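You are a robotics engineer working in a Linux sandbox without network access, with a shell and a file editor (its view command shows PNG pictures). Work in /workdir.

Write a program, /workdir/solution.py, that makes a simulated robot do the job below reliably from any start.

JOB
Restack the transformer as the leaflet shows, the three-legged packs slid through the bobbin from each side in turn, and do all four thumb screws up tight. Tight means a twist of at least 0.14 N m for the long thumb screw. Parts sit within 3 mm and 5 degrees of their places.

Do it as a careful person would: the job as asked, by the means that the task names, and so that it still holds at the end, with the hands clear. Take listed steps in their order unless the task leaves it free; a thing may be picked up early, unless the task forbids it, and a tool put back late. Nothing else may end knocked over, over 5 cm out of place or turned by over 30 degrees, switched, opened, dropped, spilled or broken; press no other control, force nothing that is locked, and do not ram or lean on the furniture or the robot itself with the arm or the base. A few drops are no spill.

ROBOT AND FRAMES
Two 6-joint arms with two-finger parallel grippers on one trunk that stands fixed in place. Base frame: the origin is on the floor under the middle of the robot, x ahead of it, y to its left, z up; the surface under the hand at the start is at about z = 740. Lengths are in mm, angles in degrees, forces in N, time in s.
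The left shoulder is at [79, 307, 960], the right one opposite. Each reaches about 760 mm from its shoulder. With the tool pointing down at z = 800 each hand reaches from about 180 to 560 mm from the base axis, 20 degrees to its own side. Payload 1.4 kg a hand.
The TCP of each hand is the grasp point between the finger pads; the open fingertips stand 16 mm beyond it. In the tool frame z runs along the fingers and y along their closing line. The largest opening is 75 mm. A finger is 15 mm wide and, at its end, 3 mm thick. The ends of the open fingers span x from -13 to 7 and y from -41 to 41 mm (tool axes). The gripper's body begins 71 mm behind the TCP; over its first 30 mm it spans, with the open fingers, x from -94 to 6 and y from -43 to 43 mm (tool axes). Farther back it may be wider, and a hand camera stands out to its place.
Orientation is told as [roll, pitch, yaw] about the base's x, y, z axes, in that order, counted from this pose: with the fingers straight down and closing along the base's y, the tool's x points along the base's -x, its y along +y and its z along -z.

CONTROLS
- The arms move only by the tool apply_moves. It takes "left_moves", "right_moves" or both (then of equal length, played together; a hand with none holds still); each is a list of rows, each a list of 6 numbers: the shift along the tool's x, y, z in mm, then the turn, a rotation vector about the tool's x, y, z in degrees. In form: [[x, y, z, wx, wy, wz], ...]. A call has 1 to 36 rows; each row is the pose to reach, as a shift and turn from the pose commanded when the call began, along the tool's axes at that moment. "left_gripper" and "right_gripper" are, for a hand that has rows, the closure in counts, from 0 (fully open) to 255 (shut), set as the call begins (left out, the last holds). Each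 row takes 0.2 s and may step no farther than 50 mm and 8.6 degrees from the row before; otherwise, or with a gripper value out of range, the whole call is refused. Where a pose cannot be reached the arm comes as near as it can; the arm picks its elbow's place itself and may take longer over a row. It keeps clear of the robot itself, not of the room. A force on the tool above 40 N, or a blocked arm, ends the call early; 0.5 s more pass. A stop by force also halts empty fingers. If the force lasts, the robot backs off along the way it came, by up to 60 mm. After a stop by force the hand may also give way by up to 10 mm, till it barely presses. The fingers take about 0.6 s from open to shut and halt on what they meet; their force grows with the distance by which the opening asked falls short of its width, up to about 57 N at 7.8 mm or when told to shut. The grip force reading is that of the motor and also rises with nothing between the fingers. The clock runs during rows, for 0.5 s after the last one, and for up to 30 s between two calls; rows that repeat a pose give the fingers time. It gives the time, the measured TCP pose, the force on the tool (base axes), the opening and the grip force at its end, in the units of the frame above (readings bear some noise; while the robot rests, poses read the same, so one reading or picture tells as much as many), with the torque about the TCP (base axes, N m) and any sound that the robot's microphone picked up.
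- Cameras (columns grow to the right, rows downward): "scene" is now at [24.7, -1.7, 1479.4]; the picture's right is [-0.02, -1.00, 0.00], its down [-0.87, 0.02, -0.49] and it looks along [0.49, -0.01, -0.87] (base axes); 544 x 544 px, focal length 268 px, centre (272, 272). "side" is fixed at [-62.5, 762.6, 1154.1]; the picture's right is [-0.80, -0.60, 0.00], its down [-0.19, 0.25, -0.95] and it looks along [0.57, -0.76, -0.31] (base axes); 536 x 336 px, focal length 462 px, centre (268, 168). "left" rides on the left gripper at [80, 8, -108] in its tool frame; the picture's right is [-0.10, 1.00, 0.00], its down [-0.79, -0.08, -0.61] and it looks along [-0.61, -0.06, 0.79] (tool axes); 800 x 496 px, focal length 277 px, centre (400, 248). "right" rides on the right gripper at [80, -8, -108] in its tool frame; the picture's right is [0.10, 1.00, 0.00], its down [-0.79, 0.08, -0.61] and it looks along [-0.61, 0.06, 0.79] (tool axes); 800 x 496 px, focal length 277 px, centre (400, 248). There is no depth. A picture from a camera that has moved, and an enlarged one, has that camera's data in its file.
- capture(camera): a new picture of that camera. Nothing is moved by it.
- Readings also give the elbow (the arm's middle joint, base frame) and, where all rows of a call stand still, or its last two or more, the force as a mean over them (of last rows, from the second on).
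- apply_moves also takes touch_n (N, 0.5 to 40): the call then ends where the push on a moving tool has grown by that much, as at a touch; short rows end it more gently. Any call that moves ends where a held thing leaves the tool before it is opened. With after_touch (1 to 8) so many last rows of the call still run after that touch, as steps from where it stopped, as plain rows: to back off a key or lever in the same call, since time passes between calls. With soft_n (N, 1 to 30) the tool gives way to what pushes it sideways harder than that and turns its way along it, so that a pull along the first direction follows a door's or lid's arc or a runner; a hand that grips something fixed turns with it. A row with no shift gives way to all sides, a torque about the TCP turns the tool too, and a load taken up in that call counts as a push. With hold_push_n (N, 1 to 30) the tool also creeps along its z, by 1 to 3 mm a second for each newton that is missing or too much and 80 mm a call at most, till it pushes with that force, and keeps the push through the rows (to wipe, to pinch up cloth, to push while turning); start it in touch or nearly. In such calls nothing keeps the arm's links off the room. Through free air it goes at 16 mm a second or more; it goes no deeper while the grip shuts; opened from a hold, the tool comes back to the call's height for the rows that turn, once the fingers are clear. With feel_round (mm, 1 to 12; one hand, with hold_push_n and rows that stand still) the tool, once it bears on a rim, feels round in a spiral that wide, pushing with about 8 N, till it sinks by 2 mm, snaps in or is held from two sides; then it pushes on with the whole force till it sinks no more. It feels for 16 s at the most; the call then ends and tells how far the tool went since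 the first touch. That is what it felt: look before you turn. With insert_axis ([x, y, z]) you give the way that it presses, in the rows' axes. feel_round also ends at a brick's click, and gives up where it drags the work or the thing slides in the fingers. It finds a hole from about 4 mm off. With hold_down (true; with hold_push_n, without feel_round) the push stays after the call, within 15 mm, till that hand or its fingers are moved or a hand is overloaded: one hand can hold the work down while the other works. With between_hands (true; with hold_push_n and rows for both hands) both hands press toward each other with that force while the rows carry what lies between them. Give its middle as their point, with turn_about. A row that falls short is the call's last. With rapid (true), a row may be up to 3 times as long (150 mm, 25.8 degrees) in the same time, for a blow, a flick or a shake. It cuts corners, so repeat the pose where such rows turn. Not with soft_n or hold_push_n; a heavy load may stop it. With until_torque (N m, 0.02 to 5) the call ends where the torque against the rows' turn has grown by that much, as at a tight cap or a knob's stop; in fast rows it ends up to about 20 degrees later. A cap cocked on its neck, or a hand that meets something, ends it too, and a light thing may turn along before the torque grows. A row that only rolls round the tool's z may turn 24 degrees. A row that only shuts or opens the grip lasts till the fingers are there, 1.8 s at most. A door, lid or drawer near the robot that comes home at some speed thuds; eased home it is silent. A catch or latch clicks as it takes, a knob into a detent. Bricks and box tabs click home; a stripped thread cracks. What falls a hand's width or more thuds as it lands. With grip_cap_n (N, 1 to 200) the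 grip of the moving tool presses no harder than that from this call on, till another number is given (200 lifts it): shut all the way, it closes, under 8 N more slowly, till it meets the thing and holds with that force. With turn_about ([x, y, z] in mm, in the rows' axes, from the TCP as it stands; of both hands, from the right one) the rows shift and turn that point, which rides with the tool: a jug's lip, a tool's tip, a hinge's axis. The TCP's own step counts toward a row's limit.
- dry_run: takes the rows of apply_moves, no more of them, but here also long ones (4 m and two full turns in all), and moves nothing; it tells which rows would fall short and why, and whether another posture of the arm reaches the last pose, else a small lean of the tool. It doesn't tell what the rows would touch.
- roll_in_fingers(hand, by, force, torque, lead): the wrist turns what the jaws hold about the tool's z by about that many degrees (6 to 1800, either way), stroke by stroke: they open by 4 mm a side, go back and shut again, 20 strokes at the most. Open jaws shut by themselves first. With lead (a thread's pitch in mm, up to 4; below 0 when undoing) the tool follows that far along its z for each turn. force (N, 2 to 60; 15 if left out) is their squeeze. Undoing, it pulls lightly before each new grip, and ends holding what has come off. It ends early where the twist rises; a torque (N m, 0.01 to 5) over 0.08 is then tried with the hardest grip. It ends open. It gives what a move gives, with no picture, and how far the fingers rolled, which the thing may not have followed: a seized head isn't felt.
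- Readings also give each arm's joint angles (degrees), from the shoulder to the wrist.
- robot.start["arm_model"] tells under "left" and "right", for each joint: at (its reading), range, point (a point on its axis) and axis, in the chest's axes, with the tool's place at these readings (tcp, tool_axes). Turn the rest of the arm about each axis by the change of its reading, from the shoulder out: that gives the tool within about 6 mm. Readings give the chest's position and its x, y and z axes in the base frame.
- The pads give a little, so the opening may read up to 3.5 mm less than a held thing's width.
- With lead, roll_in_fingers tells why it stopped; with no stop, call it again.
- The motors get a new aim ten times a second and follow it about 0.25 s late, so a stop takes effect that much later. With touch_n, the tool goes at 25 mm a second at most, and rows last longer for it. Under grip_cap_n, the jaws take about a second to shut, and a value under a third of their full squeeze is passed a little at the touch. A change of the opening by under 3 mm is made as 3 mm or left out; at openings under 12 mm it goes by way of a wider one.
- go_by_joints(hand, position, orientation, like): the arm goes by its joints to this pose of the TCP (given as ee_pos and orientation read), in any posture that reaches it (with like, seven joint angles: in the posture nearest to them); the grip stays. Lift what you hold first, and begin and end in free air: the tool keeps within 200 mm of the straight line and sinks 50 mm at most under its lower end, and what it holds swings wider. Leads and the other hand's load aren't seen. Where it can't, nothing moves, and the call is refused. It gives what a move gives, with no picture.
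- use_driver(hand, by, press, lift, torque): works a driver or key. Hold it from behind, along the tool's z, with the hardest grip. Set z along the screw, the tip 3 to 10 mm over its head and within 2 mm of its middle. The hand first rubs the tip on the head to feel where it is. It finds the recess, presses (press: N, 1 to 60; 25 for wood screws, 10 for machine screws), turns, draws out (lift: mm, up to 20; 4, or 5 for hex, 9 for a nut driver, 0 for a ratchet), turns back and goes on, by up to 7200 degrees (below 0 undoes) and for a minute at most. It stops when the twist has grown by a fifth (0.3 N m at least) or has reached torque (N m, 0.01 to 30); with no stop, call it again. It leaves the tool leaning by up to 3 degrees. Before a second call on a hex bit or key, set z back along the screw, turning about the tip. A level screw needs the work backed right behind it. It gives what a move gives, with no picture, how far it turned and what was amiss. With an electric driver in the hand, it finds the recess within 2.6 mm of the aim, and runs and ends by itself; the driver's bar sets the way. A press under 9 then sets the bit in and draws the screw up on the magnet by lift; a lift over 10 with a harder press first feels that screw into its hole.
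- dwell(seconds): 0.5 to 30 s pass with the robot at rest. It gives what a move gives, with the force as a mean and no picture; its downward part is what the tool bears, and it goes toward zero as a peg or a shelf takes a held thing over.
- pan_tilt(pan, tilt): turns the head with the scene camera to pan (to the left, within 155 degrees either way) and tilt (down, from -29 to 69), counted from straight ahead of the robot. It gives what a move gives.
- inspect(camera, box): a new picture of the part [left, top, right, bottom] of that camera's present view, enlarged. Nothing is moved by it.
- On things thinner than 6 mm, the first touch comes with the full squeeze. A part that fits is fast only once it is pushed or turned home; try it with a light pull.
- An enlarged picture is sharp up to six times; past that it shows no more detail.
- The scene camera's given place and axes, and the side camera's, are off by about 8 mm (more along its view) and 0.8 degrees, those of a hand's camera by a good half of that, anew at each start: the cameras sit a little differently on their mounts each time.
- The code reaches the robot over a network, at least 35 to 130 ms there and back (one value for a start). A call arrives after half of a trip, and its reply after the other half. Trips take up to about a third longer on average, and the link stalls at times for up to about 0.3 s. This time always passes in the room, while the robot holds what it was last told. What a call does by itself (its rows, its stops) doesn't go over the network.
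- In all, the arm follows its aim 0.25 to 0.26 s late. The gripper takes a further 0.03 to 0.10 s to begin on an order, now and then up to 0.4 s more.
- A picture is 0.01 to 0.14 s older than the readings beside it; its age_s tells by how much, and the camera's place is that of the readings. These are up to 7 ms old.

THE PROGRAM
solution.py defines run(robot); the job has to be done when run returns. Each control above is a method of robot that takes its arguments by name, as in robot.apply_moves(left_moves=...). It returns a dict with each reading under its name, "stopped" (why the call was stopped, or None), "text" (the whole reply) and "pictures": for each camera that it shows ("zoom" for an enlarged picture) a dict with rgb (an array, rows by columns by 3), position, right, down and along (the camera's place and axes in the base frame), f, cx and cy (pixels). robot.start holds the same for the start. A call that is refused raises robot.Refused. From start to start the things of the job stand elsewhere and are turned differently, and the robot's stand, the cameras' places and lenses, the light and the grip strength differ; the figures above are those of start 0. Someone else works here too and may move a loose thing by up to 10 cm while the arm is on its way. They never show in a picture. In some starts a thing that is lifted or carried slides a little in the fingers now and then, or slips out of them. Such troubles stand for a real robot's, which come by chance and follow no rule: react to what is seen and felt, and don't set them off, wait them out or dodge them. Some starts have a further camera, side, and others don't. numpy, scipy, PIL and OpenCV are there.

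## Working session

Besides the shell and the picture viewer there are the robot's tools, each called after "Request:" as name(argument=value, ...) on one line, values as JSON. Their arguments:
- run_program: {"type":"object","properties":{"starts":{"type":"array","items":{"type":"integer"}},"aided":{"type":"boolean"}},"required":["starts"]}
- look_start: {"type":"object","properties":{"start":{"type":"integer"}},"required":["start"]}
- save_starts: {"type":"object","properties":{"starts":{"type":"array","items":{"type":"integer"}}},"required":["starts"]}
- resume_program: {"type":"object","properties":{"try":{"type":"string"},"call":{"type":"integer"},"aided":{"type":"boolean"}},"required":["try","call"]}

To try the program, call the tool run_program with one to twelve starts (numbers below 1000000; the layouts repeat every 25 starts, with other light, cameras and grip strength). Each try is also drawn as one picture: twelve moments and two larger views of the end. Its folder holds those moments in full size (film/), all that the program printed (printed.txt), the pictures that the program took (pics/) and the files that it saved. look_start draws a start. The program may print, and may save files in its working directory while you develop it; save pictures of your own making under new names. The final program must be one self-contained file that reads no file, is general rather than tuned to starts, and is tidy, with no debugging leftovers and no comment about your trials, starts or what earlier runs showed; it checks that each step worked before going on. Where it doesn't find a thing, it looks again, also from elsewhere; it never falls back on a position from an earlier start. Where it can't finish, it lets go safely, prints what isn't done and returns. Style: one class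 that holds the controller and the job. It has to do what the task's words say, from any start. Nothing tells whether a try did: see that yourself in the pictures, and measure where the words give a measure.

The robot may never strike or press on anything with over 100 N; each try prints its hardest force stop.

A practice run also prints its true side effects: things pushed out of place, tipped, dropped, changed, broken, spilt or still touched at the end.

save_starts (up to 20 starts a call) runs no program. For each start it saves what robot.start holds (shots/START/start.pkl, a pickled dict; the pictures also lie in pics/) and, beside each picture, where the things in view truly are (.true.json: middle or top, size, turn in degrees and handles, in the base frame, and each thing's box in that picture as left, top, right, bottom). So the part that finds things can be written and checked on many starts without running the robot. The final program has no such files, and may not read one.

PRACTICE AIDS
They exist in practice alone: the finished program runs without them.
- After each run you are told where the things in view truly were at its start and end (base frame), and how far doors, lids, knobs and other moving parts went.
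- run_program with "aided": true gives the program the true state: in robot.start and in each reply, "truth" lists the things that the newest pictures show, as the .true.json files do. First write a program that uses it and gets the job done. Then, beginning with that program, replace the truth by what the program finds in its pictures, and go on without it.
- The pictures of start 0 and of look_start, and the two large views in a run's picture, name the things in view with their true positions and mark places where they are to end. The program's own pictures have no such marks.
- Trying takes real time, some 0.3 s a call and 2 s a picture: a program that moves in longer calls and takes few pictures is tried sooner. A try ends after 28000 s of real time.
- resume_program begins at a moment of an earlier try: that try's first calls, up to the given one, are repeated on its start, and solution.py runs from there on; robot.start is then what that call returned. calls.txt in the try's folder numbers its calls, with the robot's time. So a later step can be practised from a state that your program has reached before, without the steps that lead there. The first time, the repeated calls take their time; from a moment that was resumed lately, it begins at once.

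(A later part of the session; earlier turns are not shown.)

```bash
cd /workdir; sed -n 1,270p src/job.py
```

```text
class Restacker:
    """The controller of the two arms, and the job of restacking the transformer."""

    def __init__(self, robot):
        self.robot, self.reply, self.mishaps = robot, robot.start, (RuntimeError, ValueError, robot.Refused)
        pictures = robot.start["pictures"]
        self.command = {h: read_pose(self.reply, h) for h in SIDE}
        self.in_step = {h: False for h in SIDE}
        self.mounts = {h: inv(self.command[h]) @ camera_pose(pictures[h]) for h in SIDE}
        self.lenses = {c: make_view(pictures[c], ORIGIN) for c in ("left", "right", "scene")}
        self.scene_pose = ORIGIN
        self.foot_guess = pose(None, [460, 30, TABLE_HEIGHT - TABLE_Z])
        self.errors = np.zeros(len(ERROR_SPREAD))
        self.sightings = {h: [] for h in SIDE}
        self.finger_fits = {}
        self.fix = {h: ORIGIN for h in SIDE}
        self.slack = {h: np.zeros(6) for h in SIDE}
        self.play = {h: 0.0 for h in SIDE}
        self.things, self.ghosts, self.rails, self.board, self.work = [], [], [], ORIGIN, FOOT
        self.held, self.retreat, self.ready = None, None, False

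    # ------------------------------------------------------------ where the hands truly are
    def own_errors(self, hand, errors=None):
        """Joint offsets (6), the camera mount's error (6) and the sag of the joints that bear weight (4)."""
        errors = self.errors if errors is None else errors
        return errors[6:22] if hand == "left" else errors[22:38]

    def foot_pose(self, errors=None):
        return twisted(self.foot_guess, (self.errors if errors is None else errors)[:6])

    def mount(self, hand, errors=None):
        return twisted(self.mounts[hand], self.own_errors(hand, errors)[6:12])

    def joint_errors(self, hand, q, errors=None):
        own, a = self.own_errors(hand, errors), np.radians(q)
        forearm, wrist = a[..., 1] + a[..., 2] - 0.24, a[..., 1] + a[..., 2] + a[..., 3]
        load = np.stack([np.sin(a[..., 1]) - 0.7, np.sin(forearm) - 0.9, np.sin(wrist), np.cos(a[..., 4])], -1)
        offsets = np.zeros(np.shape(q)) + own[:6]
        offsets[..., 1:5] += own[12:16] * load
        return offsets

    def modelled(self, hand, q, errors=None):
        """The tool's pose in the work's frame at these joint readings."""
        return inv(self.foot_pose(errors)) @ forward(hand, q + self.joint_errors(hand, q, errors))

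    def joints(self, hand):
        """The joint readings, the first with its gear's play taken up."""
        return inverse(hand, read_pose(self.reply, hand)) + [self.play[hand], 0, 0, 0, 0, 0]

    def tool_pose(self, hand):
        return self.fix[hand] @ self.modelled(hand, self.joints(hand))

    def joints_for(self, hand, T):
        q = inverse(hand, self.foot_pose() @ inv(self.fix[hand]) @ T)
        return q - self.joint_errors(hand, q)

    def opening(self, hand):
        return self.reply[hand + "_opening"]

    def calibrate(self):
        """Solves for the arms' and cameras' errors from all sightings of the foot and of the fingers."""
        def misses(errors):
            out = [errors / ERROR_SPREAD]
            for hand, seen in self.sightings.items():
                if seen:
                    T = self.modelled(hand, np.array([s["q"] for s in seen]), errors) @ self.mount(hand, errors)
                    T = T @ np.array([s["foot"] for s in seen])
                    out.append(np.einsum("nij,nj->ni", np.array([s["weight"] for s in seen]), np.c_[T[:, :3, 3], rotvec(T)]).ravel())
                if hand in self.finger_fits:
                    tool_in_camera, weight = self.finger_fits[hand]
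                    out.append(weight @ twist(self.mount(hand, errors) @ tool_in_camera, ORIGIN))
            return np.concatenate(out)

        for step in range(3):
            r = misses(self.errors)
            J = np.array([misses(self.errors + 1e-3 * e) - r for e in np.eye(len(self.errors))]).T / 1e-3
            w = np.ones(len(r)) if step == 0 else 1 / np.sqrt(1 + (r / 2) ** 2)
            w[:len(self.errors)] = 1
            self.errors = self.errors - np.linalg.solve(J.T @ (J * w[:, None]), J.T @ (w * r))
        self.fix = {h: ORIGIN for h in SIDE}

    def add_sighting(self, hand, view, fit):
        q = self.joints(hand)
        T = self.modelled(hand, q + np.vstack([np.zeros(6), np.diag(JOINT_PLAY)]))
        T = T[1:] @ inv(T[0])
        play = np.c_[T[:, :3, 3], rotvec(T)]
        spread = np.linalg.inv(fit["info"]) + play.T @ play + np.diag([0.15, 0.15, 0.15, 0.05, 0.05, 0.05]) ** 2
        self.sightings[hand].append({"q": q, "foot": inv(view["T"]) @ fit["T"], "weight": np.linalg.cholesky(np.linalg.inv(spread)).T})
        self.calibrate()

    # ------------------------------------------------------------ motion
    def send(self, hand, angles, **options):
        """Plays rows of joint commands; tells whether all of them were played."""
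        commands, link, speed = [self.command[hand]], self.joints(hand)[0], 0.0
        for q in np.clip(angles, LIMITS[:, 0] + 2, LIMITS[:, 1]):
            start, end = commands[-1], forward(hand, q)
            d = twist(end, start)
            n = int(max(np.linalg.norm(d[:3]) / 49, np.linalg.norm(d[3:]) / 8.55) / (3 if options.get("rapid") else 1)) + 1
            commands += [between(start, end, k / n) for k in range(1, n + 1)]
            moved = np.clip(link, q[0] - LAG[0], q[0] + LAG[0]) - link
            link, speed = link + moved, moved if abs(moved) > 0.01 else speed
        link += 2 * BACKLASH * np.sign(speed) * np.clip(2 * abs(speed) - 0.8, 0, 1)
        for i in range(1, len(commands), 36):
            back = inv(self.command[hand])
            rows = [[float(v) for v in twist(back @ T, ORIGIN)] for T in commands[i:i + 36]]
            self.reply = self.robot.apply_moves(**{hand + "_moves": rows}, **options)
            self.command[hand] = commands[i:i + 36][-1]
            if self.reply["stopped"] or "out of reach" in self.reply["text"]:
                log('STOP', self.reply["stopped"], self.reply["text"][-200:])  #D
                self.command[hand], self.in_step[hand], self.play[hand] = read_pose(self.reply, hand), False, 0.0
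                return False
        self.play[hand] = float(np.clip(link - inverse(hand, read_pose(self.reply, hand))[0], -BACKLASH, BACKLASH))
        return True

    def follow(self, hand, path, **options):
        """Leads the joints through the readings, each commanded ahead by as much as friction holds it back."""
        if (path[-1] < LIMITS[:, 0] + 2).any() or (path[-1] > LIMITS[:, 1]).any():
            raise RuntimeError("a pose is out of the %s arm's reach" % hand)
        angles, q = [], self.joints(hand)
        lead = np.clip(inverse(hand, self.command[hand]) - self.slack[hand] - q, -LAG, LAG)
        for goal in path:
            lead, q = np.clip(lead + 10 * (goal - q), -LAG, LAG), goal
            angles.append(q + lead + self.slack[hand])
        return self.send(hand, angles, **options)

    def glide(self, hand, *poses, step=12.0, **options):
        """Moves the tool through the poses on straight lines."""
        path = [self.tool_pose(hand)]
        for end in poses:
            start = path[-1]
            d = twist(end, start)
            n = int(max(np.linalg.norm(d[:3]) / step, np.linalg.norm(d[3:]) / 8)) + 1
            path += [between(start, end, k / n) for k in range(1, n + 1)]
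        if not self.follow(hand, self.joints_for(hand, np.array(path[1:])), **options):
            raise RuntimeError("the %s arm was stopped: %s" % (hand, self.reply["stopped"]))

    def resume_step(self, hand):
        """Gives the arm an absolute command, so that the commanded pose is known again."""
        if not self.in_step[hand]:
            T = read_pose(self.reply, hand)
            try:
                self.reply = self.robot.go_by_joints(hand=hand, position=self.reply[hand + "_ee_pos"],
                                                     orientation=self.reply[hand + "_orientation"])
            except self.robot.Refused:
                log('REFUSED resume')  #D
                return
            self.command[hand], self.in_step[hand] = T, True

    def swing(self, hand, *joint_goals):
        """Moves the joints evenly through the given readings."""
        path = [self.joints(hand)]
        for goal in joint_goals:
            T = forward(hand, np.linspace(path[-1], goal, 21))
            shift = np.linalg.norm(np.diff(T[:, :3, 3], axis=0), axis=1).max()
            angle = np.linalg.norm(rotvec(T[1:] @ np.linalg.inv(T[:-1])), axis=1).max()
            n = int(20 * max(shift / (30 if self.holds(hand) else 45), angle / 8.2)) + 1
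            path += list(np.linspace(path[-1], goal, n + 1)[1:])
        self.slack[hand] = np.zeros(6)
        if not self.follow(hand, path[1:] + path[-1:]):
            raise RuntimeError("the %s arm was stopped: %s" % (hand, self.reply["stopped"]))

    def miss(self, hand, T, marks):
        """How far, along each axis, the tool's marks are at the most from where T puts them."""
        return np.abs(move(T, marks) - move(self.tool_pose(hand), marks)).max(0)

    def learn(self, hand, T):
        """Corrects the later commands by the miss of a move to T; a small miss is mostly chance."""
        size = np.linalg.norm(twist(T, self.tool_pose(hand))) ** 2
        change = 0.8 * size / (size + 0.6) * (self.joints_for(hand, T) - self.joints(hand))
        self.slack[hand] = np.clip(self.slack[hand] + change, -SLACK_LIMIT, SLACK_LIMIT)

    def approach(self, hand, T, run_up, tolerance, marks=FINGER_MARKS, tries=4):
        """Comes to a pose from one side, anew till the tool's marks rest within the tolerance; tells whether they do."""
        start = shifted(T, run_up)
        for attempt in range(tries):
            self.glide(hand, start, start, between(start, T, 0.4), between(start, T, 0.75), T)
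            self.learn(hand, T)
            if (self.miss(hand, T, marks) < tolerance).all():
                return True
        return False

    def jaws(self, hand, opening, rows=None, **options):
        """Opens or shuts the fingers, the joints commanded to where they rest."""
        rows = rows or 1 + int(abs(opening - self.opening(hand)) / 25)
        self.send(hand, [self.joints(hand) + self.slack[hand]] * rows, **closure(hand, opening), **options)
        return self.opening(hand)

    # ------------------------------------------------------------ room to move
    def holds(self, hand):
        return self.held is not None and self.held["hand"] == hand

    def hand_items(self, hand, T=None):
        """The hand's shape and that of its load, with their poses."""
        T = self.tool_pose(hand) if T is None else T
        load = [(self.held["kind"], T @ self.held["grip"])] if self.holds(hand) else []
        return [(hand_shape(round(self.opening(hand))), T)] + load

    def arm_points(self, hand, q):
        links = move(inv(self.foot_pose()), forward(hand, q, links=True))
        return np.vstack([np.linspace(a, b, 6) for a, b in zip(links[1:], links[2:])])

    def arm_solids(self, hand, T):
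        """The solids of the hand, its fingers near shut, and of its arm, with the tool at T."""
        links = [(corners + p, planes - np.outer(planes[:, :3] @ p, [0, 0, 0, 1]))
                 for p in self.arm_points(hand, self.joints_for(hand, T)) for corners, planes in LINK["solids"]]
        return moved_solids(T, hand_shape(HEAD_WIDTH)["solids"]) + links

    def pose_of(self, thing):
        return self.tool_pose(thing["hand"]) @ thing["grip"] if thing is self.held else thing["T"]

    def items(self, *without):
        return [(t["kind"], self.pose_of(t)) for t in self.things if not any(t is other for other in without)]

    def surroundings(self, hand=None, without=None):
        """All that a hand must keep off, the other arm too if the hand is named; the floors count a little lower than they are."""
        items = [(model, lifted(self.board, -1.0)) for model in (ROOM, FIXTURE)] + [(self.work, ORIGIN), (MAST, inv(self.foot_pose()))]
        items += self.rails + self.items(without, self.held)
        if hand:
            other = OTHER[hand]
            items += self.hand_items(other) + [(LINK, pose(None, p)) for p in self.arm_points(other, self.joints(other))]
        return bulk(items)

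    def room_at(self, hand, body, T, world, far=15.0):
        """The clearance of the hand and the arm with the tool at T."""
        arm = gap(self.arm_points(hand, self.joints_for(hand, T)), world, 45 + far) - 45
        return min(clearance(body, T, world, far), arm)

    def route(self, hand, goal, margin):
        """Joint goals that lead to the goal's readings over all obstacles."""
        world, body = self.surroundings(hand), bulk(self.hand_items(hand, ORIGIN))
        ends = [self.joints(hand), goal]
        poses = [self.fix[hand] @ self.modelled(hand, q) for q in ends]
        needs = [min(margin, clearance(body, T, world, margin) - 1.5) for T in poses]
        best = None
        for height, inward in ((-99, 0), (50, 0), (80, 0), (110, 0), (140, 30), (180, 60), (220, 120)):
            path = list(ends)
            for k, T in enumerate(poses):
                if T[2, 3] < height - 10:
                    back = unit(np.r_[move(inv(self.foot_pose()), [60, 300 * SIDE[hand], 0])[:2] - T[:2, 3], 0])
                    via = self.joints_for(hand, shifted(T, inward * back + [0, 0, height - T[2, 3]]))
                    path.insert(len(path) - 1, np.clip(via, LIMITS[:, 0] + [4, 4, 20, 4, 4, 4], LIMITS[:, 1] - 4))
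            steps = np.vstack([np.linspace(a, b, int(np.abs(b - a).max() / 4 + np.abs(b - a)[:3].max() / 2) + 2) for a, b in zip(path, path[1:])])
            worst = margin
            for q, T in zip(steps, self.fix[hand] @ self.modelled(hand, steps)):
                need = min([margin] + [n + 0.15 * np.linalg.norm(twist(T, end)) for n, end in zip(needs, poses)])
                worst = min(worst, clearance(body, T, world, margin) - need, gap(self.arm_points(hand, q), world, 60) - 45)
                if best and worst < best[0]:
                    break
            if best is None or worst > best[0]:
                best = worst, path[1:]
            if worst >= 0:
                break
        if best[0] < -0.7 * margin:
            raise RuntimeError("no free way for the %s hand" % hand)
        return best[1]

    def travel(self, hand, T, margin=15.0):
        self.resume_step(hand)
        if np.linalg.norm(twist(T, self.tool_pose(hand))) > 90:
            self.fix[hand] = ORIGIN
        self.swing(hand, *self.route(hand, self.joints_for(hand, T), margin))

    def park(self, hand):
        rest = inv(self.foot_pose()) @ tool(20 * SIDE[hand], 0, 0, [250, 520 * SIDE[hand], 1000])
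        if np.linalg.norm(twist(rest, self.tool_pose(hand))) > 40:
            self.travel(hand, rest, 25)

    # ------------------------------------------------------------ looking
```

```bash
cd /workdir; sed -n 271,520p src/job.py
```

```text
    def cover(self, camera):
        """The solids of the hands that may stand in a camera's way."""
        return [s for hand in SIDE for model, T in self.hand_items(hand)[:1]
                for s in moved_solids(T, model["solids"][:9] if hand == camera else model["solids"])]

    def eye(self, camera):
        return self.scene_pose if camera == "scene" else self.tool_pose(camera) @ self.mount(camera)

    def picture(self, camera, points, margin=8.0):
        """A view of the camera, enlarged to hold the points and margin mm round them."""
        lens = dict(self.lenses[camera], T=self.eye(camera))
        full = np.array(lens["rgb"].shape[1::-1])
        uv, depth = project(lens, points)
        pad = margin * lens["f"] / max(depth.mean(), 50)
        low, high = np.clip(uv.min(0) - pad, 0, full), np.clip(uv.max(0) + pad, 0, full)
        size = full * np.clip(((high - low) / full).max(), 1 / 6, 1)
        corner = np.clip((low + high - size) / 2, 0, full - size)
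        reply = self.robot.inspect(camera=camera, box=[int(v) for v in np.r_[corner, corner + size]])
        return make_view(reply["pictures"]["zoom"], lens["T"], self.cover(camera))

    def overview(self):
        """Enlarged tiles of the scene camera over the whole board, joined into one view."""
        uv = project(dict(self.lenses["scene"], T=self.scene_pose), move(self.board, [(x, y, BOARD_Z) for x in (-205, 215) for y in (-490, 490)]))[0]
        low, high = np.clip(uv.min(0), 0, 544), np.clip(uv.max(0), 0, 544)
        counts = np.ceil((high - low) / 105).astype(int)
        size = int(((high - low) / counts).max())
        left, top = np.clip((low + high - counts * size) / 2, 0, 544 - counts * size).astype(int).tolist()
        tiles = [[self.robot.inspect(camera="scene", box=[u, v, u + size, v + size])["pictures"]["zoom"]
                  for u in range(left, left + counts[0] * size, size)] for v in range(top, top + counts[1] * size, size)]
        whole = dict(tiles[0][0], rgb=np.vstack([np.hstack([tile["rgb"] for tile in row]) for row in tiles]))
        return make_view(whole, self.scene_pose, self.cover("scene"))

    def viewpoints(self, hand, target, distances, heights=(35, 50, 65, 80)):
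        """Reachable tool poses from which the hand's camera looks at the target past its fingers."""
        poses = []
        for height in heights:
            for heading in range(0, 360, 20):
                towards = turn("z", heading) @ turn("y", height)
                for spin in (0, 45, -45, 90, -90):
                    R = towards @ turn("x", spin) @ turn("y", -76) @ DOWN
                    poses += [pose(R, target - d * towards[:, 0] - R @ self.mount(hand)[:3, 3]) for d in distances]
        poses = np.array(poses)
        q = self.joints_for(hand, poses)
        return poses[reserve(q) > 6], q[reserve(q) > 6]

    def viewpoint(self, hand, points, cost, distances=(190, 240), blockers=(), margin=20.0, heights=(35, 50, 65, 80)):
        """The cheapest free pose for a look at the points; cost takes the sight line's direction and the joint angles."""
        target = points.mean(0)
        world, body = self.surroundings(hand), bulk(self.hand_items(hand, ORIGIN))
        poses, q = self.viewpoints(hand, target, distances, heights)
        eyes = (poses @ self.mount(hand))[:, :3, 3]
        costs = np.array([cost(unit(target - eye), angles) + np.linalg.norm(target - eye) / 200 for eye, angles in zip(eyes, q)])
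        best, choice = np.inf, None
        for i in np.argsort(costs):
            if costs[i] >= best:
                break
            total = costs[i] + 8 * hidden(points, eyes[i], in_line(blockers, eyes[i], target, 50)).mean()
            if total < best and self.room_at(hand, body, poses[i], world, margin) > margin - 0.01:
                best, choice = total, poses[i]
        return choice

    def part_solids(self, *without):
        return [s for model, T in self.items(*without) for s in moved_solids(T, model["solids"])]

    def fixed_solids(self):
        return self.work["solids"] + moved_solids(self.board, RACK_SHAPE["solids"])

    def known_solids(self, without=None):
        return self.fixed_solids() + self.part_solids(without)

    def fit_foot(self, view, radius):
        """Where the foot shows in the view, at most radius mm from where it should; once all the screws are in, they help."""
        view, screws = crop(view, ORIGIN[:3, 3], 130, self.part_solids()), self.placed(SCREW)
        model = joined([(STACK, ORIGIN)] + [(SCREW, t["T"]) for t in screws]) if len(screws) == SCREW["count"] else self.work
        spread = np.array([0.5, 0.5, 0.5, 0.12, 0.12, 0.15]) * radius
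        guesses = [ORIGIN]
        if radius > 12:
            guesses = [pose(turn("z", yaw), step * unit(view["T"][:3, 3])) for yaw in (-6, -3, 0, 3, 6) for step in (-12, 0, 12)]
        starts = search(model, guesses, view, radius, grain=1.0 if radius > 12 else 0.6, keep=3 if radius > 12 else 1)
        reaches = (3, 2, 1.5, 1, 0.6, 0.4, 0.3) if radius > 5 else (1.5, 1, 0.6, 0.4, 0.3)
        fits = [refine(model, T, [view], spread, ORIGIN, reaches) for T in starts + ([ORIGIN] if radius < 12 else [])]
        return max(fits, key=lambda fit: fit["match"], default={"match": 0.0, "count": 0, "T": ORIGIN})

    def fit_foot_on_board(self, view, guesses, radius):
        """Where the foot stands near the guesses, in a view of the scene camera."""
        view = crop(view, guesses[0][:3, 3], 130 + radius, self.part_solids())
        fits = [refine(self.work, T, [view], (3, 3, 0.3, 0.05, 0.05, 1.5), None, (3, 2, 1.2, 0.8, 0.6))
                for T in guesses[:1] + search(self.work, guesses, view, radius, True, 0.8, 2)]
        return max(fits, key=evidence)

    def follow_foot(self, view):
        """Takes the work's frame along if the foot has been shifted on the board."""
        fit = self.fit_foot_on_board(view, [pose(turn("z", yaw)) for yaw in (0, 4, -4)], 10)
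        for uv in () if trusted(fit) else blobs(view, "blue", 110, ORIGIN[:3, 3])[:2]:
            place = on_level(view, uv, PLATE_Z) * [1, 1, 0]
            fit = max(fit, self.fit_foot_on_board(view, [pose(turn("z", yaw), place) for yaw in range(-40, 41, 4)], 35), key=evidence)
        log('  foot', round(fit["match"], 2), fit["count"], twist(fit["T"], ORIGIN))  #D
        x, y, _, _, _, yaw = twist(fit["T"], ORIGIN)
        if trusted(fit) and np.linalg.norm([x, y, 1.5 * yaw]) > 1.8:
            shift = pose(turn("z", yaw), (x, y, 0))
            self.foot_guess = twisted(self.foot_pose() @ shift, -self.errors[:6])
            self.scene_pose, self.board, self.fix = inv(shift) @ self.scene_pose, inv(shift) @ self.board, {h: ORIGIN for h in SIDE}
            self.rails = [(model, inv(shift) @ T) for model, T in self.rails]
            for thing in self.things:
                thing["T"] = thing["T"] if thing["placed"] else inv(shift) @ thing["T"]
            view["T"], view["cover"] = self.scene_pose, self.cover("scene")

    def anchor(self, hand, view, T):
        """Corrects the hand's pose, and the view's, by the pose T at which the work was seen."""
        self.fix[hand] = inv(T) @ self.fix[hand]
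        view["T"], view["cover"] = self.eye(hand), self.cover(hand)

    def find_foot(self):
        """Finds the foot with the scene camera, which sets the work's frame."""
        for pan, tilt in ((0, 58), (12, 52), (-12, 64)):
            self.reply = self.robot.pan_tilt(pan=pan, tilt=tilt)
            picture = self.robot.capture(camera="scene")["pictures"]["scene"]
            camera = camera_pose(picture)
            whole = make_view(picture, camera)
            for uv in blobs(whole, "blue", 110, self.foot_guess[:3, 3])[:4]:
                place = on_level(whole, uv, TABLE_HEIGHT - TABLE_Z + PLATE_Z) - [0, 0, PLATE_Z]
                self.scene_pose = inv(pose(None, place)) @ camera
                view = dict(self.picture("scene", FOOT["points"], 45), cover=[])
                starts = search(FOOT, [pose(turn("z", yaw)) for yaw in range(-12, 13, 4)], view, 35, grain=1.0)
                fit = max((refine(FOOT, T, [view], (20, 20, 20, 0.6, 0.6, 2), None, (3, 2, 1.5, 1, 0.6, 0.4)) for T in starts),
                          key=lambda item: item["match"], default={"match": 0.0})
                log('foot', place, fit["match"])  #D
                if fit["match"] > 0.55:
                    self.scene_pose = inv(fit["T"]) @ self.scene_pose
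                    middle = project(whole, place + fit["T"][:3, 3])[0]
                    self.foot_guess = pose(turn("z", rotvec(fit["T"])[2]), on_level(whole, middle, place[2]))
                    return
        raise RuntimeError("the transformer's foot was not found")

    def survey(self):
        """Looks over the whole board with the scene camera, the arms out of the way."""
        for hand in SIDE:
            self.park(hand)
        view = self.overview()
        self.follow_foot(view)
        self.notice(view, 6, KINDS)

    def refit(self, thing, view, radius, spread=(6, 6, 3, 5, 5, 8), level=True):
        """The part's fit near its known pose."""
        T = thing["T"]
        guesses = [pose(turn("z", yaw) @ T[:3, :3], T[:3, 3]) for yaw in ((-7, 0, 7) if radius > 6 else (0,))]
        return fit_part(thing["kind"], guesses, crop(view, T[:3, 3], 75 + radius, self.known_solids(thing)), radius, spread, level, keep=2)

    def in_view(self, thing, view):
        """The share of the part that the view should show."""
        points = move(thing["T"], thing["kind"]["points"][::4])
        uv, depth = project(view, points)
        inside = (depth > 20) & (uv > 0).all(1) & (uv < view["rgb"].shape[1::-1]).all(1)
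        blockers = in_line(view["cover"] + self.known_solids(thing), view["T"][:3, 3], thing["T"][:3, 3], 65)
        return float((inside & ~hidden(points, view["T"][:3, 3], blockers)).mean())

    def notice(self, view, radius, kinds):
        """Brings the list of loose parts up to date with a view."""
        for thing in [t for t in self.things if not t["placed"] and t is not self.held]:
            share = self.in_view(thing, view)
            if share > 0.45:
                fit = self.refit(thing, view, radius)
                log('  refit', thing["kind"]["name"], round(share, 2), round(fit["score"], 2), twist(fit.get("T", thing["T"]), thing["T"]))  #D
                if fit["score"] > LIKELY:
                    thing["T"] = right_way_up(thing["kind"], fit["T"])
                elif share > 0.75:
                    self.things = [t for t in self.things if t is not thing]
        for kind in kinds:
            if self.work is STACK and kind["rails"]:
                continue
            missing = kind["count"] - sum(t["kind"] is kind for t in self.things)
            known = self.known_solids() + moved_solids(self.board, ROOM["solids"][1:])
            fits = find_parts(kind, view, known, missing + bool(self.ghosts), self.board) if missing > 0 else []
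            for fit in [f for f in fits if f["score"] > SURE or all(np.linalg.norm(f["T"][:3, 3] - p) > 8 for p in self.ghosts)][:missing]:
                log('  found', kind["name"], round(fit["score"], 2), twist(fit["T"], ORIGIN))  #D
                self.things.append({"kind": kind, "T": right_way_up(kind, fit["T"]), "placed": False})
        keep(self, view, 'notice')  #D

    def calibrate_fingers(self, hand):
        """Finds the fingers in their own camera's pictures, at two openings."""
        T, known = ORIGIN, np.diag(1 / np.array([6, 6, 8, 0.7, 0.7, 0.7]) ** 2)
        for opening in (40, 75):
            outline = finger_outline(self.jaws(hand, opening, 4))
            view = self.picture(hand, move(self.tool_pose(hand), outline["points"]), 14)
            view["T"], view["cover"] = self.mount(hand), []
            starts = [T]
            if opening < 75:
                starts = search(outline, [pose(None, step * unit(view["T"][:3, 3])) for step in (-10, -5, 0, 5, 10)], view, 14, keep=4)
            fit = max((refine(outline, start, [view], known, T, (2.5, 1.6, 1, 0.6, 0.4, 0.3)) for start in starts), key=lambda item: item["match"])
            log(hand, 'fingers', round(fit["match"], 2), twist(fit["T"], ORIGIN))  #D
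            if fit["match"] < 0.45:
                return
            T, known = fit["T"], fit["info"]
        spread = np.linalg.inv(known) + np.diag([0.1, 0.1, 0.1, 0.2, 0.1, 0.1]) ** 2
        self.finger_fits[hand] = inv(self.mount(hand)) @ T, np.linalg.cholesky(np.linalg.inv(spread)).T
        self.calibrate()

    def calibrate_arm(self, hand):
        """Looks at the foot from several postures, each as unlike the earlier ones as can be."""
        tried, frame = [], np.array([(x, y, 0.0) for x in (-30, 0, 30) for y in (-25, 0, 25)])

        def cost(direction, q):
            if not tried:
                return np.abs(q[3:] - [45, 90, 0]).sum() / 40 + abs(direction[2] + 0.85)
            strain = np.maximum(np.abs(q[3:] - [50, 90, 0]) - [45, 40, 100], 0).sum()
            return (strain - min(np.linalg.norm((q - other) * [2, 2, 1, 1, 1.3, 0.5]) for other in tried)) / 25

        while len(self.sightings[hand]) < 5 and len(tried) < 9:
            first = len(self.sightings[hand]) < 2
            T = self.viewpoint(hand, frame, cost, (240,) if first else (200,), self.part_solids(), 45 if first else 25, (50, 65, 80))
            if T is None:
                break
            self.travel(hand, T, 40 if first else 25)
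            tried.append(self.joints(hand))
            if hand not in self.finger_fits:
                self.calibrate_fingers(hand)
            view = self.picture(hand, FOOT["points"], 30 if first else 10)
            fit = self.fit_foot(view, 35 if first else 14)
            log(hand, 'sight', round(fit["match"], 2), twist(fit["T"], ORIGIN), tried[-1].round())  #D
            if fit["match"] > 0.55:
                self.add_sighting(hand, view, fit)
        if len(self.sightings[hand]) < 3:
            raise RuntimeError("the %s hand's camera doesn't find the foot" % hand)
        self.park(hand)

    def set_up(self):
        """Finds the foot, the board and the parts, and learns the errors of the arms and their cameras."""
        for hand in SIDE:
            self.park(hand)
        if not self.rails:
            self.find_foot()
            view = self.overview()
            fit = refine(joined([(FOOT, ORIGIN), (FIXTURE, ORIGIN)]), ORIGIN, [view], (2, 2, 4, 0.6, 0.6, 0.6), None, (5, 3, 2, 1.2, 0.8))
            log('survey', fit["match"], twist(fit["T"], ORIGIN))  #D
            if fit["match"] > 0.4:
                view["T"] = self.scene_pose = inv(fit["T"]) @ self.scene_pose
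            self.notice(view, 6, KINDS)
            self.rails = [(t["kind"]["rails"], pose(turn("z", bearing(t["T"][:3, 0])), (*t["T"][:2, 3], BOARD_Z + 11)))
                          for t in self.things if t["kind"]["rails"]]
        for hand in SIDE:
            self.calibrate_arm(hand)
        self.ready = True
```

```bash
cd /workdir; sed -n 1,250p src/job2.py
```

```text
    # ------------------------------------------------------------ planning a grip
    def place_costs(self, hand, places, step):
        """The cost of each tool pose (step's poses by grips) for letting go; without end where the arm doesn't reach."""
        at_goal, at_entry = self.joints_for(hand, places), self.joints_for(hand, shifted(places, step["entry"] + [0, 0, 10]))
        costs = strain(at_goal) + step["costs"][:, None] - 0.7 * places[..., :3, 0] @ step["outward"]
        costs += 0.6 * (1 + places[..., 2, 2]) + np.abs(at_goal[..., 4] - 90) / 60
        if step["watched"]:
            costs += 9 * np.maximum(SIDE[hand] * places[..., 1, 2] + 0.55, 0) + 12 * np.maximum(np.abs(places[..., 2, 2]) - 0.35, 0)
        return np.where(np.minimum(reserve(at_goal), reserve(at_entry)) > 4, costs, np.inf)

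    def plan(self, thing, T, step, hands=tuple(SIDE), near=None):
        """The cheapest way to take the part from T to one of the step's poses, or None."""
        x, y, _ = (inv(self.board) @ T)[:3, 3]
        cornered = thing["kind"] is SCREW and not step["watched"] and x > RACK[0] and RACK[2] - 35 < y < RACK[3] + 35
        picks, widths, costs = grip_options(thing["kind"], T, cornered)
        goals, world, options = step["poses"], self.surroundings(without=thing), []
        if near is not None:
            costs = costs + [np.linalg.norm(twist(P, near)) / 25 for P in picks]
        for hand in hands if len(picks) and len(goals) else ():
            q = self.joints_for(hand, picks)
            able = np.flatnonzero(np.minimum(reserve(q), reserve(self.joints_for(hand, shifted(picks, 40 * way_out(picks)))) + 3) > (2 if cornered else 4))
            total = (costs + strain(q))[able] + self.place_costs(hand, goals[:, None] @ (inv(T) @ picks[able]), step) - SIDE[hand] * T[1, 3] / 800
            options += [(total[g, i], hand, able[i], g) for g, i in np.argwhere(np.isfinite(total))]

        @lru_cache(maxsize=None)
        def at_pick(hand, i):
            rooms = []
            for spare in (12, 6):
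                opening = min(int(widths[i]) + spare, 75)
                room = min(self.room_at(hand, hand_bulk(opening), shifted(picks[i], d * way_out(picks[i])), world, 6) for d in (0, 14, 34))
                rooms.append((0.4 * (6 - room) + (12 - spare) / 6 if room > 1.2 else np.inf, opening))
            return min(rooms)[0] + 1.5 * self.screened(hand, picks[i], thing["kind"], T), min(rooms)[1]

        best = None
        for cost, hand, i, g in sorted(options, key=lambda option: option[0]):
            if best and cost >= best["cost"] - 0.3:
                break
            cost += at_pick(hand, i)[0]
            if cost < (best["cost"] if best else np.inf):
                room = self.room_to_place(hand, goals[g] @ inv(T) @ picks[i], widths[i], step, world)
                if room > 1.0 and (not best or cost + 0.4 * (6 - room) < best["cost"]):
                    best = {"cost": cost + 0.4 * (6 - room), "hand": hand, "pick": picks[i], "opening": at_pick(hand, i)[1],
                            "width": widths[i], "goal": goals[g]}
        return best

    def screened(self, hand, pick, kind, T):
        """The share of a part at T that the rack or the work hides from the hand's camera over its grip."""
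        eye = (shifted(pick, 30 * way_out(pick)) @ self.mount(hand))[:3, 3]
        return hidden(move(T, kind["points"][::4]), eye, self.fixed_solids()).mean()

    def room_to_place(self, hand, T, width, step, world):
        """The hand's clearance as it lets go at T; none if it hides from the scene camera what that has to watch."""
        if step["watched"]:
            shank = step["poses"][0, :3, 3] - [(0, 0, depth) for depth in (40, 30, 20, 10)]
            if hidden(shank, self.scene_pose[:3, 3], self.arm_solids(hand, shifted(T, step["entry"]))).any():
                return 0.0
        room = self.room_at(hand, hand_bulk(min(int(width) + 7, 75)), T, world, 6)
        for opening, pose_ in ((int(width), T), (int(width), shifted(T, step["entry"])), (min(int(width) + 7, 75), shifted(T, 20 * way_out(T)))):
            if room > 0:
                room = min(room, self.room_at(hand, hand_bulk(opening), pose_, world, 6))
        return room

    def goal_for(self, step):
        """The step's cheapest pose for the part as it is held, or None."""
        hand, world = self.held["hand"], self.surroundings()
        places = step["poses"] @ inv(self.held["grip"])
        costs = self.place_costs(hand, places[:, None], step)[:, 0]
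        for g in np.argsort(costs)[:np.isfinite(costs).sum()]:
            if self.room_to_place(hand, places[g], self.held["width"], step, world) > 0.5:
                return step["poses"][g]
        return None

    def free_spots(self, thing):
        """Clear places on the board within easy reach, one for each hand."""
        taken = bulk([(self.work, ORIGIN), (RACK_SHAPE, self.board)] + self.rails + self.items(thing))["points"][:, :2]
        spots = move(self.board, [(x, y, 0) for x in range(-125, 106, 15) for y in range(-345, 346, 15)])[:, :2]
        room = np.array([np.linalg.norm(taken - spot, axis=1).min() for spot in spots])
        middles = [move(inv(self.foot_pose()), [380, 60 * SIDE[hand], TABLE_HEIGHT])[:2] for hand in SIDE]
        return [spots[np.argmin(np.linalg.norm(spots - middle, axis=1) + 12 * np.maximum(58 - room, 0))] for middle in middles]

    def step_aside(self, thing, rests, then=None):
        """A move that lays the part on the board; each pose is priced by the move that is to follow from there."""
        kind, poses, costs = thing["kind"], [], []
        for spot in self.free_spots(thing):
            for R in [turn("z", yaw) @ rest for rest in rests for yaw in range(0, kind["period"], 30)]:
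                T = laid_down(kind, R, spot, self.board)
                plan = self.plan(thing, T, then) if then else {"cost": 0.0}
                if plan:
                    poses += [T @ twin for twin in twins_of(kind)]
                    costs += [plan["cost"]] * len(twins_of(kind))
        return {"kind": kind, "poses": np.array(poses), "costs": np.array(costs), "entry": np.array([0, 0, 14.0]), "outward": np.zeros(3), "watched": False}

    def choose(self, step):
        """The part to take next, its move and the plan for that: the step itself, or else a move aside that makes the step easy."""
        kind = step["kind"]
        if not self.loose(kind):
            self.search_for(kind)
        options, aside = [], step
        for rests in (None, kind["rests"][:1], kind["rests"]):
            if rests:
                aside = self.step_aside(self.loose(kind)[0], rests, aside)
            plans = [(t, aside, self.plan(t, t["T"], aside)) for t in self.loose(kind)]
            options += [(plan["cost"] + (move_ is not step) + t.get("failures", 0), t, move_, plan) for t, move_, plan in plans if plan]
            log('  options', [round(o[0], 1) for o in options])  #D
            if options and (rests or min(option[0] for option in options) < 6):
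                return min(options, key=lambda option: option[0])[1:]
        for thing in self.loose(kind):
            hand = self.nearer_hand(thing["T"][:3, 3])
            if not (self.view_from_above(hand, move(thing["T"], kind["points"][::4])) and self.look_at(hand, thing, 12)):
                self.look_for(hand, thing)
        raise RuntimeError("no hand can take a %s" % kind["name"])

    def nearer_hand(self, point):
        return "left" if move(self.foot_pose(), point)[1] > 0 else "right"

    def loose(self, kind):
        return [t for t in self.things if t["kind"] is kind and not t["placed"]]

    def placed(self, kind):
        return [t for t in self.things if t["kind"] is kind and t["placed"]]

    def search_for(self, kind):
        """Looks for a missing part, with the scene camera and then with the hands' cameras."""
        self.survey()
        for spot in [(150, -220), (110, 0), (0, 0), (120, 220), (0, -380), (0, 380), (-130, -150), (-130, 150), (0, -200), (0, 200)]:
            if self.loose(kind):
                return
            points = move(self.board, [(spot[0] + x, spot[1] + y, BOARD_Z + 2) for x in (-20, 0, 20) for y in (-60, 0, 60)])
            hand = self.nearer_hand(points[4])
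            if self.view_from_above(hand, points):
                self.notice(self.picture(hand, points, 70), 10, [kind])
        if not self.loose(kind):
            raise RuntimeError("a %s is nowhere to be seen" % kind["name"])

    # ------------------------------------------------------------ taking a part
    def look_at(self, hand, thing, radius):
        """Measures a lying part, and its neighbours, with the hand's camera; tells whether it is there, or hidden as it should be."""
        kind = thing["kind"]
        view = self.picture(hand, move(thing["T"], kind["points"]), 12 + 2 * radius)
        screened = self.in_view(thing, view) < 0.3
        if radius > 5 or screened:
            fit = refine(joined([(self.work, ORIGIN), (FIXTURE, self.board)]), ORIGIN, [dict(view, cover=view["cover"] + self.part_solids(), cache={})],
                         (2.5, 2.5, 2.5, 0.15, 0.15, 0.15), None, (4, 3, 2, 1.2, 0.8))
            log('  fixture', round(fit["match"], 2), fit["count"], twist(fit["T"], ORIGIN))  #D
            if fit["match"] > 0.42:
                self.anchor(hand, view, fit["T"])
        if screened:
            keep(self, view, 'screened')  #D
            return True
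        fit = self.refit(thing, view, radius, (4, 4, 3, 6, 6, 8))
        log('  look', kind["name"], round(fit["score"], 2), fit["count"], twist(fit.get("T", thing["T"]), thing["T"]))  #D
        if fit["score"] < (LIKELY if radius > 5 else LIKELY - 0.08):
            keep(self, view, 'lost')  #D
            return False
        height = height_over_floor(kind, fit["T"], self.board)
        height -= RAIL_HEIGHT if kind["rails"] and height > RAIL_HEIGHT / 2 else 0
        height = height if height < 5 else 0.0
        self.anchor(hand, view, lifted(ORIGIN, height))
        thing["T"] = right_way_up(kind, lifted(fit["T"], -height))
        for other in self.things if radius > 5 else ():
            if other is not thing and not other["placed"] and self.in_view(other, view) > 0.6:
                fit = self.refit(other, view, 6)
                if fit["score"] > SURE:
                    other["T"] = right_way_up(other["kind"], fit["T"])
        keep(self, view, 'look')  #D
        return True

    def view_from_above(self, hand, points):
        """Brings the hand's camera to where it sees the points from above; tells whether there is such a place."""
        T = self.viewpoint(hand, points, lambda direction, q: strain(q) + 3 * direction[2], (190, 240), self.fixed_solids(), 30, (50, 65, 80, 90))
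        if T is not None:
            self.park(OTHER[hand])
            self.travel(hand, T, 25)
        return T is not None

    def pick(self, thing, step, plan):
        """Takes the part, looking again on the way down; gives the plan as carried out, or None."""
        hand, kind = plan["hand"], thing["kind"]
        self.park(OTHER[hand])
        if self.screened(hand, plan["pick"], kind, thing["T"]) > 0.4 and self.view_from_above(hand, move(thing["T"], kind["points"][::4])):
            if not self.look_at(hand, thing, 12):
                return self.look_for(hand, thing)
            plan = self.plan(thing, thing["T"], step, (hand,), plan["pick"])
            if plan is None:
                return None
        self.travel(hand, shifted(plan["pick"], 42 * way_out(plan["pick"])))
        self.jaws(hand, plan["opening"])
        for height, radius in ((42, 12), (16, 4)):
            if radius < 5:
                self.approach(hand, shifted(plan["pick"], height * way_out(plan["pick"])), 8 * way_out(plan["pick"]), 2.5, tries=2)
            if not self.look_at(hand, thing, radius):
                self.withdraw(hand)
                return self.look_for(hand, thing)
            earlier, plan = plan, self.plan(thing, thing["T"], step, (hand,), plan["pick"])
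            if plan is None or np.linalg.norm(twist(plan["pick"], earlier["pick"])) > (25 if radius > 5 else 12):
                return self.withdraw(hand)
            if plan["opening"] != earlier["opening"]:
                self.jaws(hand, plan["opening"])
        if not self.grasp(hand, thing, plan["pick"], plan["width"], plan["opening"]):
            return None
        self.glide(hand, shifted(plan["pick"], 35 * way_out(plan["pick"])), step=8)
        self.measure_grip(self.picture(hand, move(self.pose_of(thing), kind["points"]), 12))
        return plan

    def grasp(self, hand, thing, T, width, opening):
        """Brings the open fingers to T and shuts them on the part; tells whether they hold it."""
        self.approach(hand, T, 7 * way_out(T), (1.3, 1.3, 0.8), FINGER_MARKS[:2] * [1, 0.4, 1])
        log('  at pick', twist(self.tool_pose(hand), T))  #D
        grip = inv(T) @ thing["T"]
        grip[[0, 2], 3] = (inv(self.tool_pose(hand)) @ thing["T"])[[0, 2], 3]
        if thing["kind"] is SCREW and width == HEAD_HEIGHT:
            grip[:3, :3] = from_rotvec(np.degrees(np.cross(grip[:3, 2], [0, np.sign(grip[1, 2]), 0]))) @ grip[:3, :3]
        self.jaws(hand, 0, 7, grip_cap_n=thing["kind"]["force"])
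        log('  gripped', self.opening(hand), self.reply[hand + "_grip_force"])  #D
        if not self.has_width(hand, width):
            self.jaws(hand, opening, 3)
            self.withdraw(hand)
            return False
        thing.update(hand=hand, grip=grip, width=width, match=0.0, placed=False)
        self.held = thing
        return True

    def has_width(self, hand, width):
        return max(width - 4, 0.25) < self.opening(hand) < width + 2.5

    def withdraw(self, hand, height=35):
        self.resume_step(hand)
        T = self.tool_pose(hand)
        self.glide(hand, shifted(T, height * way_out(T)), step=10)

    def look_for(self, hand, thing):
        """Forgets a part that is not where it was, and looks round for it."""
        self.things = [t for t in self.things if t is not thing]
        self.ghosts.append(thing["T"][:3, 3])
        self.notice(self.picture(hand, thing["T"][None, :3, 3], 130), 8, [thing["kind"]])

    def measure_grip(self, view):
        """Fits the held part in the view, also if it has slid in the fingers."""
        thing, kind = self.held, self.held["kind"]
        hand, T = thing["hand"], self.pose_of(thing)
        P = self.tool_pose(hand)
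        views = [crop(view, T[:3, 3], 90, self.known_solids(thing))]
        axes = np.kron(np.eye(2), P[:3, :3].T)
        loose = axes.T @ np.diag(1 / np.array([4, 1, 4, 2, kind["pivot"], 2]) ** 2) @ axes
        fit = refine(kind, T, views, 16 * loose, None, (1.0, 0.6, 0.4, 0.3))
        if fit["match"] < 0.9 * thing["match"] or not thing["match"]:
            pivots = [P @ grip for grip in pivoted(thing["grip"], 18 if kind["pivot"] > 2 else 0)]
            need = evidence(fit) + (0.06 if thing["match"] else -0.02) * fit["count"]
            for start in [T] + search(kind, pivots, views[0], 9):
```

```bash
cd /workdir; sed -n 251,490p src/job2.py
```

```text
                wide = refine(kind, start, views, loose, None, (2.5, 1.6, 1.0, 0.6, 0.4, 0.3))
                if evidence(wide) > need:
                    fit = polish(kind, wide, views, loose, T)
                    need = evidence(fit)
        log('  grip', round(fit["match"], 2), fit["count"], twist(inv(P) @ fit["T"], thing["grip"]))  #D
        if fit["match"] > 0.4:
            thing["grip"], thing["match"] = inv(P) @ fit["T"], fit["match"]

    # ------------------------------------------------------------ putting a part in its place
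    def sight_work(self, hand, radius):
        """A picture of the work, by which the hand's pose is corrected."""
        points = np.vstack([FOOT["points"]] + [move(self.pose_of(t), t["kind"]["points"]) for t in self.things if t["placed"] or t is self.held])
        view = self.picture(hand, points, 2 + radius)
        fit = self.fit_foot(view, radius)
        if not trusted(dict(fit, match=fit["match"] - 0.08)):
            fit = max(fit, self.fit_foot(view, 14), key=lambda item: item["match"])
        log('  work', hand, round(fit["match"], 2), fit.get("count"), twist(fit["T"], ORIGIN))  #D
        if fit["match"] > 0.3 and np.linalg.norm(fit["T"][:3, 3]) > 1.2:
            self.anchor(hand, view, fit["T"])
            fit = self.fit_foot(view, 4)
            log('   again', round(fit["match"], 2), fit.get("count"), twist(fit["T"], ORIGIN))  #D
        if not trusted(fit):
            keep(self, view, 'nofoot')  #D
            raise RuntimeError("the foot doesn't show in the %s hand's picture" % hand)
        self.anchor(hand, view, fit["T"])
        return view

    def sight_load(self, radius):
        """Measures where the held part is over the work; a screw is seen by the other hand, since its head hides it from above."""
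        thing, hand = self.held, self.held["hand"]
        if thing["kind"] is SCREW:
            views = self.two_views(OTHER[hand])
            pivots = [self.tool_pose(hand) @ T for T in pivoted(thing["grip"], 18 if radius > 5 else 6)]
            T = self.fit_screw(thing, views, pivots, radius + 4)
            if T is None:
                raise RuntimeError("the screw doesn't show in the fingers")
            log('  grip', twist(inv(self.tool_pose(hand)) @ T, thing["grip"]))  #D
            thing["grip"] = inv(self.tool_pose(hand)) @ T
        else:
            views = [self.sight_work(hand, radius)]
            self.measure_grip(views[0])
        for view in views:  #D
            keep(self, view, 'work')  #D
        return views

    def measure_placed(self, thing, views, radius=2.0):
        """Measures where a part lies on its level in the stack; tells whether it shows there."""
        kind, T = thing["kind"], thing["T"]
        views = [crop(view, T[:3, 3], 80, self.known_solids(thing)) for view in views]
        starts = [shifted(T, (x, y, 0)) for x, y in ((0, 0), (1.2, 0), (-1.2, 0), (0, 1.5), (0, -1.5))] + search(kind, [T], views[0], radius, True, 0.3)
        fits = [refine(kind, start, views, (radius, radius, 0.01, 0.01, 0.01, 1.5 * radius), T, (1, 0.6, 0.4, 0.3)) for start in starts]
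        fit = max(fits, key=evidence)
        log('  placed', kind["name"], round(fit["match"], 2), fit["count"], twist(fit["T"], thing["goal"])[[0, 1, 5]])  #D
        if fit["match"] > 0.35:
            thing["T"] = fit["T"]
        return fit["match"] > 0.35

    def is_at(self, goal, tolerance):
        """Whether the held part rests within the tolerance of a pose."""
        thing = self.held
        miss = self.miss(thing["hand"], goal @ inv(thing["grip"]), move(thing["grip"], thing["kind"]["marks"]))
        log('  at', twist(self.pose_of(thing), goal), miss, truths(self.pose_of(thing)[:3, 3], 4))  #D
        return bool((miss < tolerance).all())

    def bring(self, goal, run_up, tolerance, tries=4):
        """Brings the held part to a pose by the readings."""
        thing = self.held
        return self.approach(thing["hand"], goal @ inv(thing["grip"]), run_up, tolerance, move(thing["grip"], thing["kind"]["marks"]), tries)

    def steer(self, goal, run_up, tolerance, rounds=4):
        """Brings the held part to a pose, checked by pictures; tells whether it rests there."""
        for _ in range(rounds):
            self.bring(goal, run_up, tolerance)
            self.sight_load(3)
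            if self.is_at(goal, tolerance):
                return True
        return False

    def carry(self, *goals, **options):
        self.glide(self.held["hand"], *[goal @ inv(self.held["grip"]) for goal in goals], **options)

    def side_step(self, outward):
        """A run-up from above and from one side, by which the play in the first joint of the holding arm is taken up."""
        across = turn("z", self.joints(self.held["hand"])[0])[:, 1]
        return 5 * np.copysign(1, across @ outward) * across + [0, 0, 3]

    def seat_bobbin(self, goal, entry):
        """Lowers the bobbin into the frame; from the frame's rim it is lifted and aimed anew."""
        for _ in range(6):
            self.steer(shifted(goal, entry), self.side_step((1, 0, 0)), (0.55, 0.55, 1.2), 3)
            self.carry(lifted(goal, 6), step=2.5)
            if self.pose_of(self.held)[2, 3] < goal[2, 3] + 8:
                self.carry(lifted(goal, 0.8), step=2.5)
                self.sight_load(3)
                if self.is_at(goal, 2.5):
                    return
        raise RuntimeError("the bobbin doesn't go into the frame")

    def enter_bobbin(self, goal, outward):
        """Feeds the first millimetres of a three-legged pack into the bobbin, swaying till its legs pass the flange."""
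        self.steer(shifted(goal, 35 * outward), 5 * outward + [0, 0, 0.5], (0.9, 1.6, 0.75), 3)
        sways = ((32.4, 0), (31.7, 1.4), (31, -1.4), (30.3, 1.4), (29.6, -1.4), (29, 0), (28, 0))
        self.carry(*[shifted(goal, depth * outward + [x, 0, 0]) for depth, x in sways], step=1.5)
        self.sight_load(3)
        return self.is_at(shifted(goal, 28 * outward), (1.8, 2.2, 1.6))

    def slide_in(self, goal, outward):
        """Slides a three-legged pack through the bobbin, clear of the layer below, in short moves."""
        hand, level = self.held["hand"], lifted(goal, 1.2)
        if not any(self.enter_bobbin(level, outward) for _ in range(5)):
            raise RuntimeError("a three-legged pack doesn't enter the bobbin")
        for depth in (20, 12, 4):
            station = shifted(level, depth * outward)
            self.carry(station, step=2.5)
            if not self.is_at(station, (2.5, 3.5, 2.5)):
                raise RuntimeError("a three-legged pack sticks in the bobbin")
            self.learn(hand, station @ inv(self.held["grip"]))
        self.sight_load(3)
        if not self.steer(lifted(goal, 0.9), 3.5 * outward, (0.7, 0.8, 1.0), 2) and not self.is_at(goal, (1.5, 2.5, 2.5)):
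            raise RuntimeError("a three-legged pack doesn't go all the way in")

    def lay_on_stack(self, goal, outward):
        """Brings a straight pack or a bracket over its place and up to the bobbin's flange; sets it right if it is then seen askew."""
        thing, hand, near = self.held, self.held["hand"], shifted(goal, 0.6 * outward + [0, 0, 1.0])
        run_up, tolerance = 3 * outward + [0, 0, 2.5], (0.55, 1.0, 0.9)
        self.steer(near, run_up, tolerance, 3)
        for _ in range(5):
            if not self.is_at(near, (1.2, 2.0, 1.6)):
                raise RuntimeError("a %s doesn't come to its place" % thing["kind"]["name"])
            self.carry(shifted(goal, -1.2 * outward + [0, 0, 0.8]), step=0.7)
            if not self.measure_placed(thing, self.leave(goal), 4):
                break
            if (np.abs(twist(thing["T"], goal)[[0, 1, 5]]) < (1.1, 2.2, 2.5)).all():
                return
            self.grasp(hand, thing, thing["T"] @ inv(thing["grip"]), thing["width"], thing["width"] + 8)
            if not self.held:
                break
            self.bring(near, run_up, tolerance)
            self.sight_work(hand, 3)
            self.bring(near, run_up, tolerance)
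        thing["placed"] = False
        raise RuntimeError("a %s doesn't lie in its place" % thing["kind"]["name"])

    def let_go(self):
        thing = self.held
        thing["T"] = self.pose_of(thing)
        self.held, self.retreat = None, None
        self.jaws(thing["hand"], thing["width"] + 8, 3)
        self.withdraw(thing["hand"], 25)

    def leave(self, goal):
        """Lets the part go in its place; gives a view of it from above that."""
        thing = self.held
        self.let_go()
        thing.update(placed=True, goal=goal, T=pose(turn("z", rotvec(thing["T"] @ inv(goal))[2]) @ goal[:3, :3], (*thing["T"][:2, 3], goal[2, 3])))
        view = self.sight_work(thing["hand"], 4)
        keep(self, view, 'left')  #D
        log('  TRUTH', truths(goal[:3, 3], 16))  #D
        return [view]

    def place(self, step, goal):
        """Puts the held part in its place."""
        thing, hand, outward = self.held, self.held["hand"], step["outward"]
        entry = shifted(goal, step["entry"])
        self.travel(hand, shifted(entry, 5 * outward + [0, 0, 18]) @ inv(thing["grip"]), 12)
        self.sight_load(8)
        self.steer(shifted(entry, 3 * outward + [0, 0, 3]), 4 * outward + [0, 0, 3], 2.0, 1)
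        self.retreat = shifted(entry, 4 * outward) @ inv(thing["grip"])
        if thing["kind"] is BOBBIN:
            self.seat_bobbin(goal, step["entry"])
            self.measure_placed(thing, self.leave(goal))
        elif thing["kind"] is E_PACK:
            self.slide_in(goal, outward)
            self.measure_placed(thing, self.leave(goal))
        else:
            self.lay_on_stack(goal, outward)

    def lay_down(self, aside):
        """Lays the held part on the board, at one of the move's poses."""
        thing, hand, goal = self.held, self.held["hand"], self.goal_for(aside)
        if goal is None:
            raise RuntimeError("there is no place to lay a %s down" % thing["kind"]["name"])
        self.travel(hand, lifted(goal, 22) @ inv(thing["grip"]), 12)
        view = self.picture(hand, np.vstack([FOOT["points"], move(self.pose_of(thing), thing["kind"]["points"])]), 10)
        fit = self.fit_foot(view, 8)
        if fit["match"] > 0.5:
            self.anchor(hand, view, fit["T"])
        self.measure_grip(view)
        self.bring(lifted(goal, 8), (0, 0, 6), 1.5, 2)
        self.carry(lifted(goal, 0.5), step=2.5)
        self.let_go()

    def back_off(self):
        """Finds out whether the part is still held, and takes the hands back from the work."""
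        thing = self.held
        if thing:
            hand = thing["hand"]
            self.resume_step(hand)
            self.jaws(hand, 0, 2)
            if not self.has_width(hand, thing["width"]):
                self.things, self.held = [t for t in self.things if t is not thing], None
                self.jaws(hand, thing["width"] + 8, 3)
            elif self.retreat is not None:
                self.glide(hand, self.retreat, step=3)
        self.retreat = None
        for hand in SIDE:
            if self.tool_pose(hand)[2, 3] < 110:
                if not self.holds(hand) and self.reply[hand + "_grip_force"] > 3:
                    self.resume_step(hand)
                    self.jaws(hand, self.opening(hand) + 14, 3)
                self.withdraw(hand, 25)

    def put_away(self):
        """Lays what is held on the board."""
        thing = self.held
        if thing:
            thing["match"] = 0.0
            self.measure_grip(self.picture(thing["hand"], move(self.pose_of(thing), thing["kind"]["points"]), 15))
            self.lay_down(self.step_aside(thing, thing["kind"]["rests"]))

    def recover(self):
        self.back_off()
        self.put_away()
        if self.rails:
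            self.survey()

    def do_step(self, step):
        """Takes a part of the step's kind and puts it in its place, or first lays it where it is easier to take."""
        thing, move_, plan = self.choose(step)
        log('STEP' if move_ is step else 'ASIDE', step["kind"]["name"], plan["hand"], round(plan["cost"], 1), twist(thing["T"], ORIGIN), self.joints_for(plan["hand"], plan["pick"]).round(), self.joints_for(plan["hand"], plan["goal"] @ inv(thing["T"]) @ plan["pick"]).round())  #D
        plan = self.pick(thing, move_, plan)
        if plan is None:
            thing["failures"] = thing.get("failures", 0) + 1
        elif move_ is not step:
            self.lay_down(move_)
        elif step["kind"] is SCREW:
            self.put_screw(plan["goal"])
        else:
            self.place(step, plan["goal"])
```

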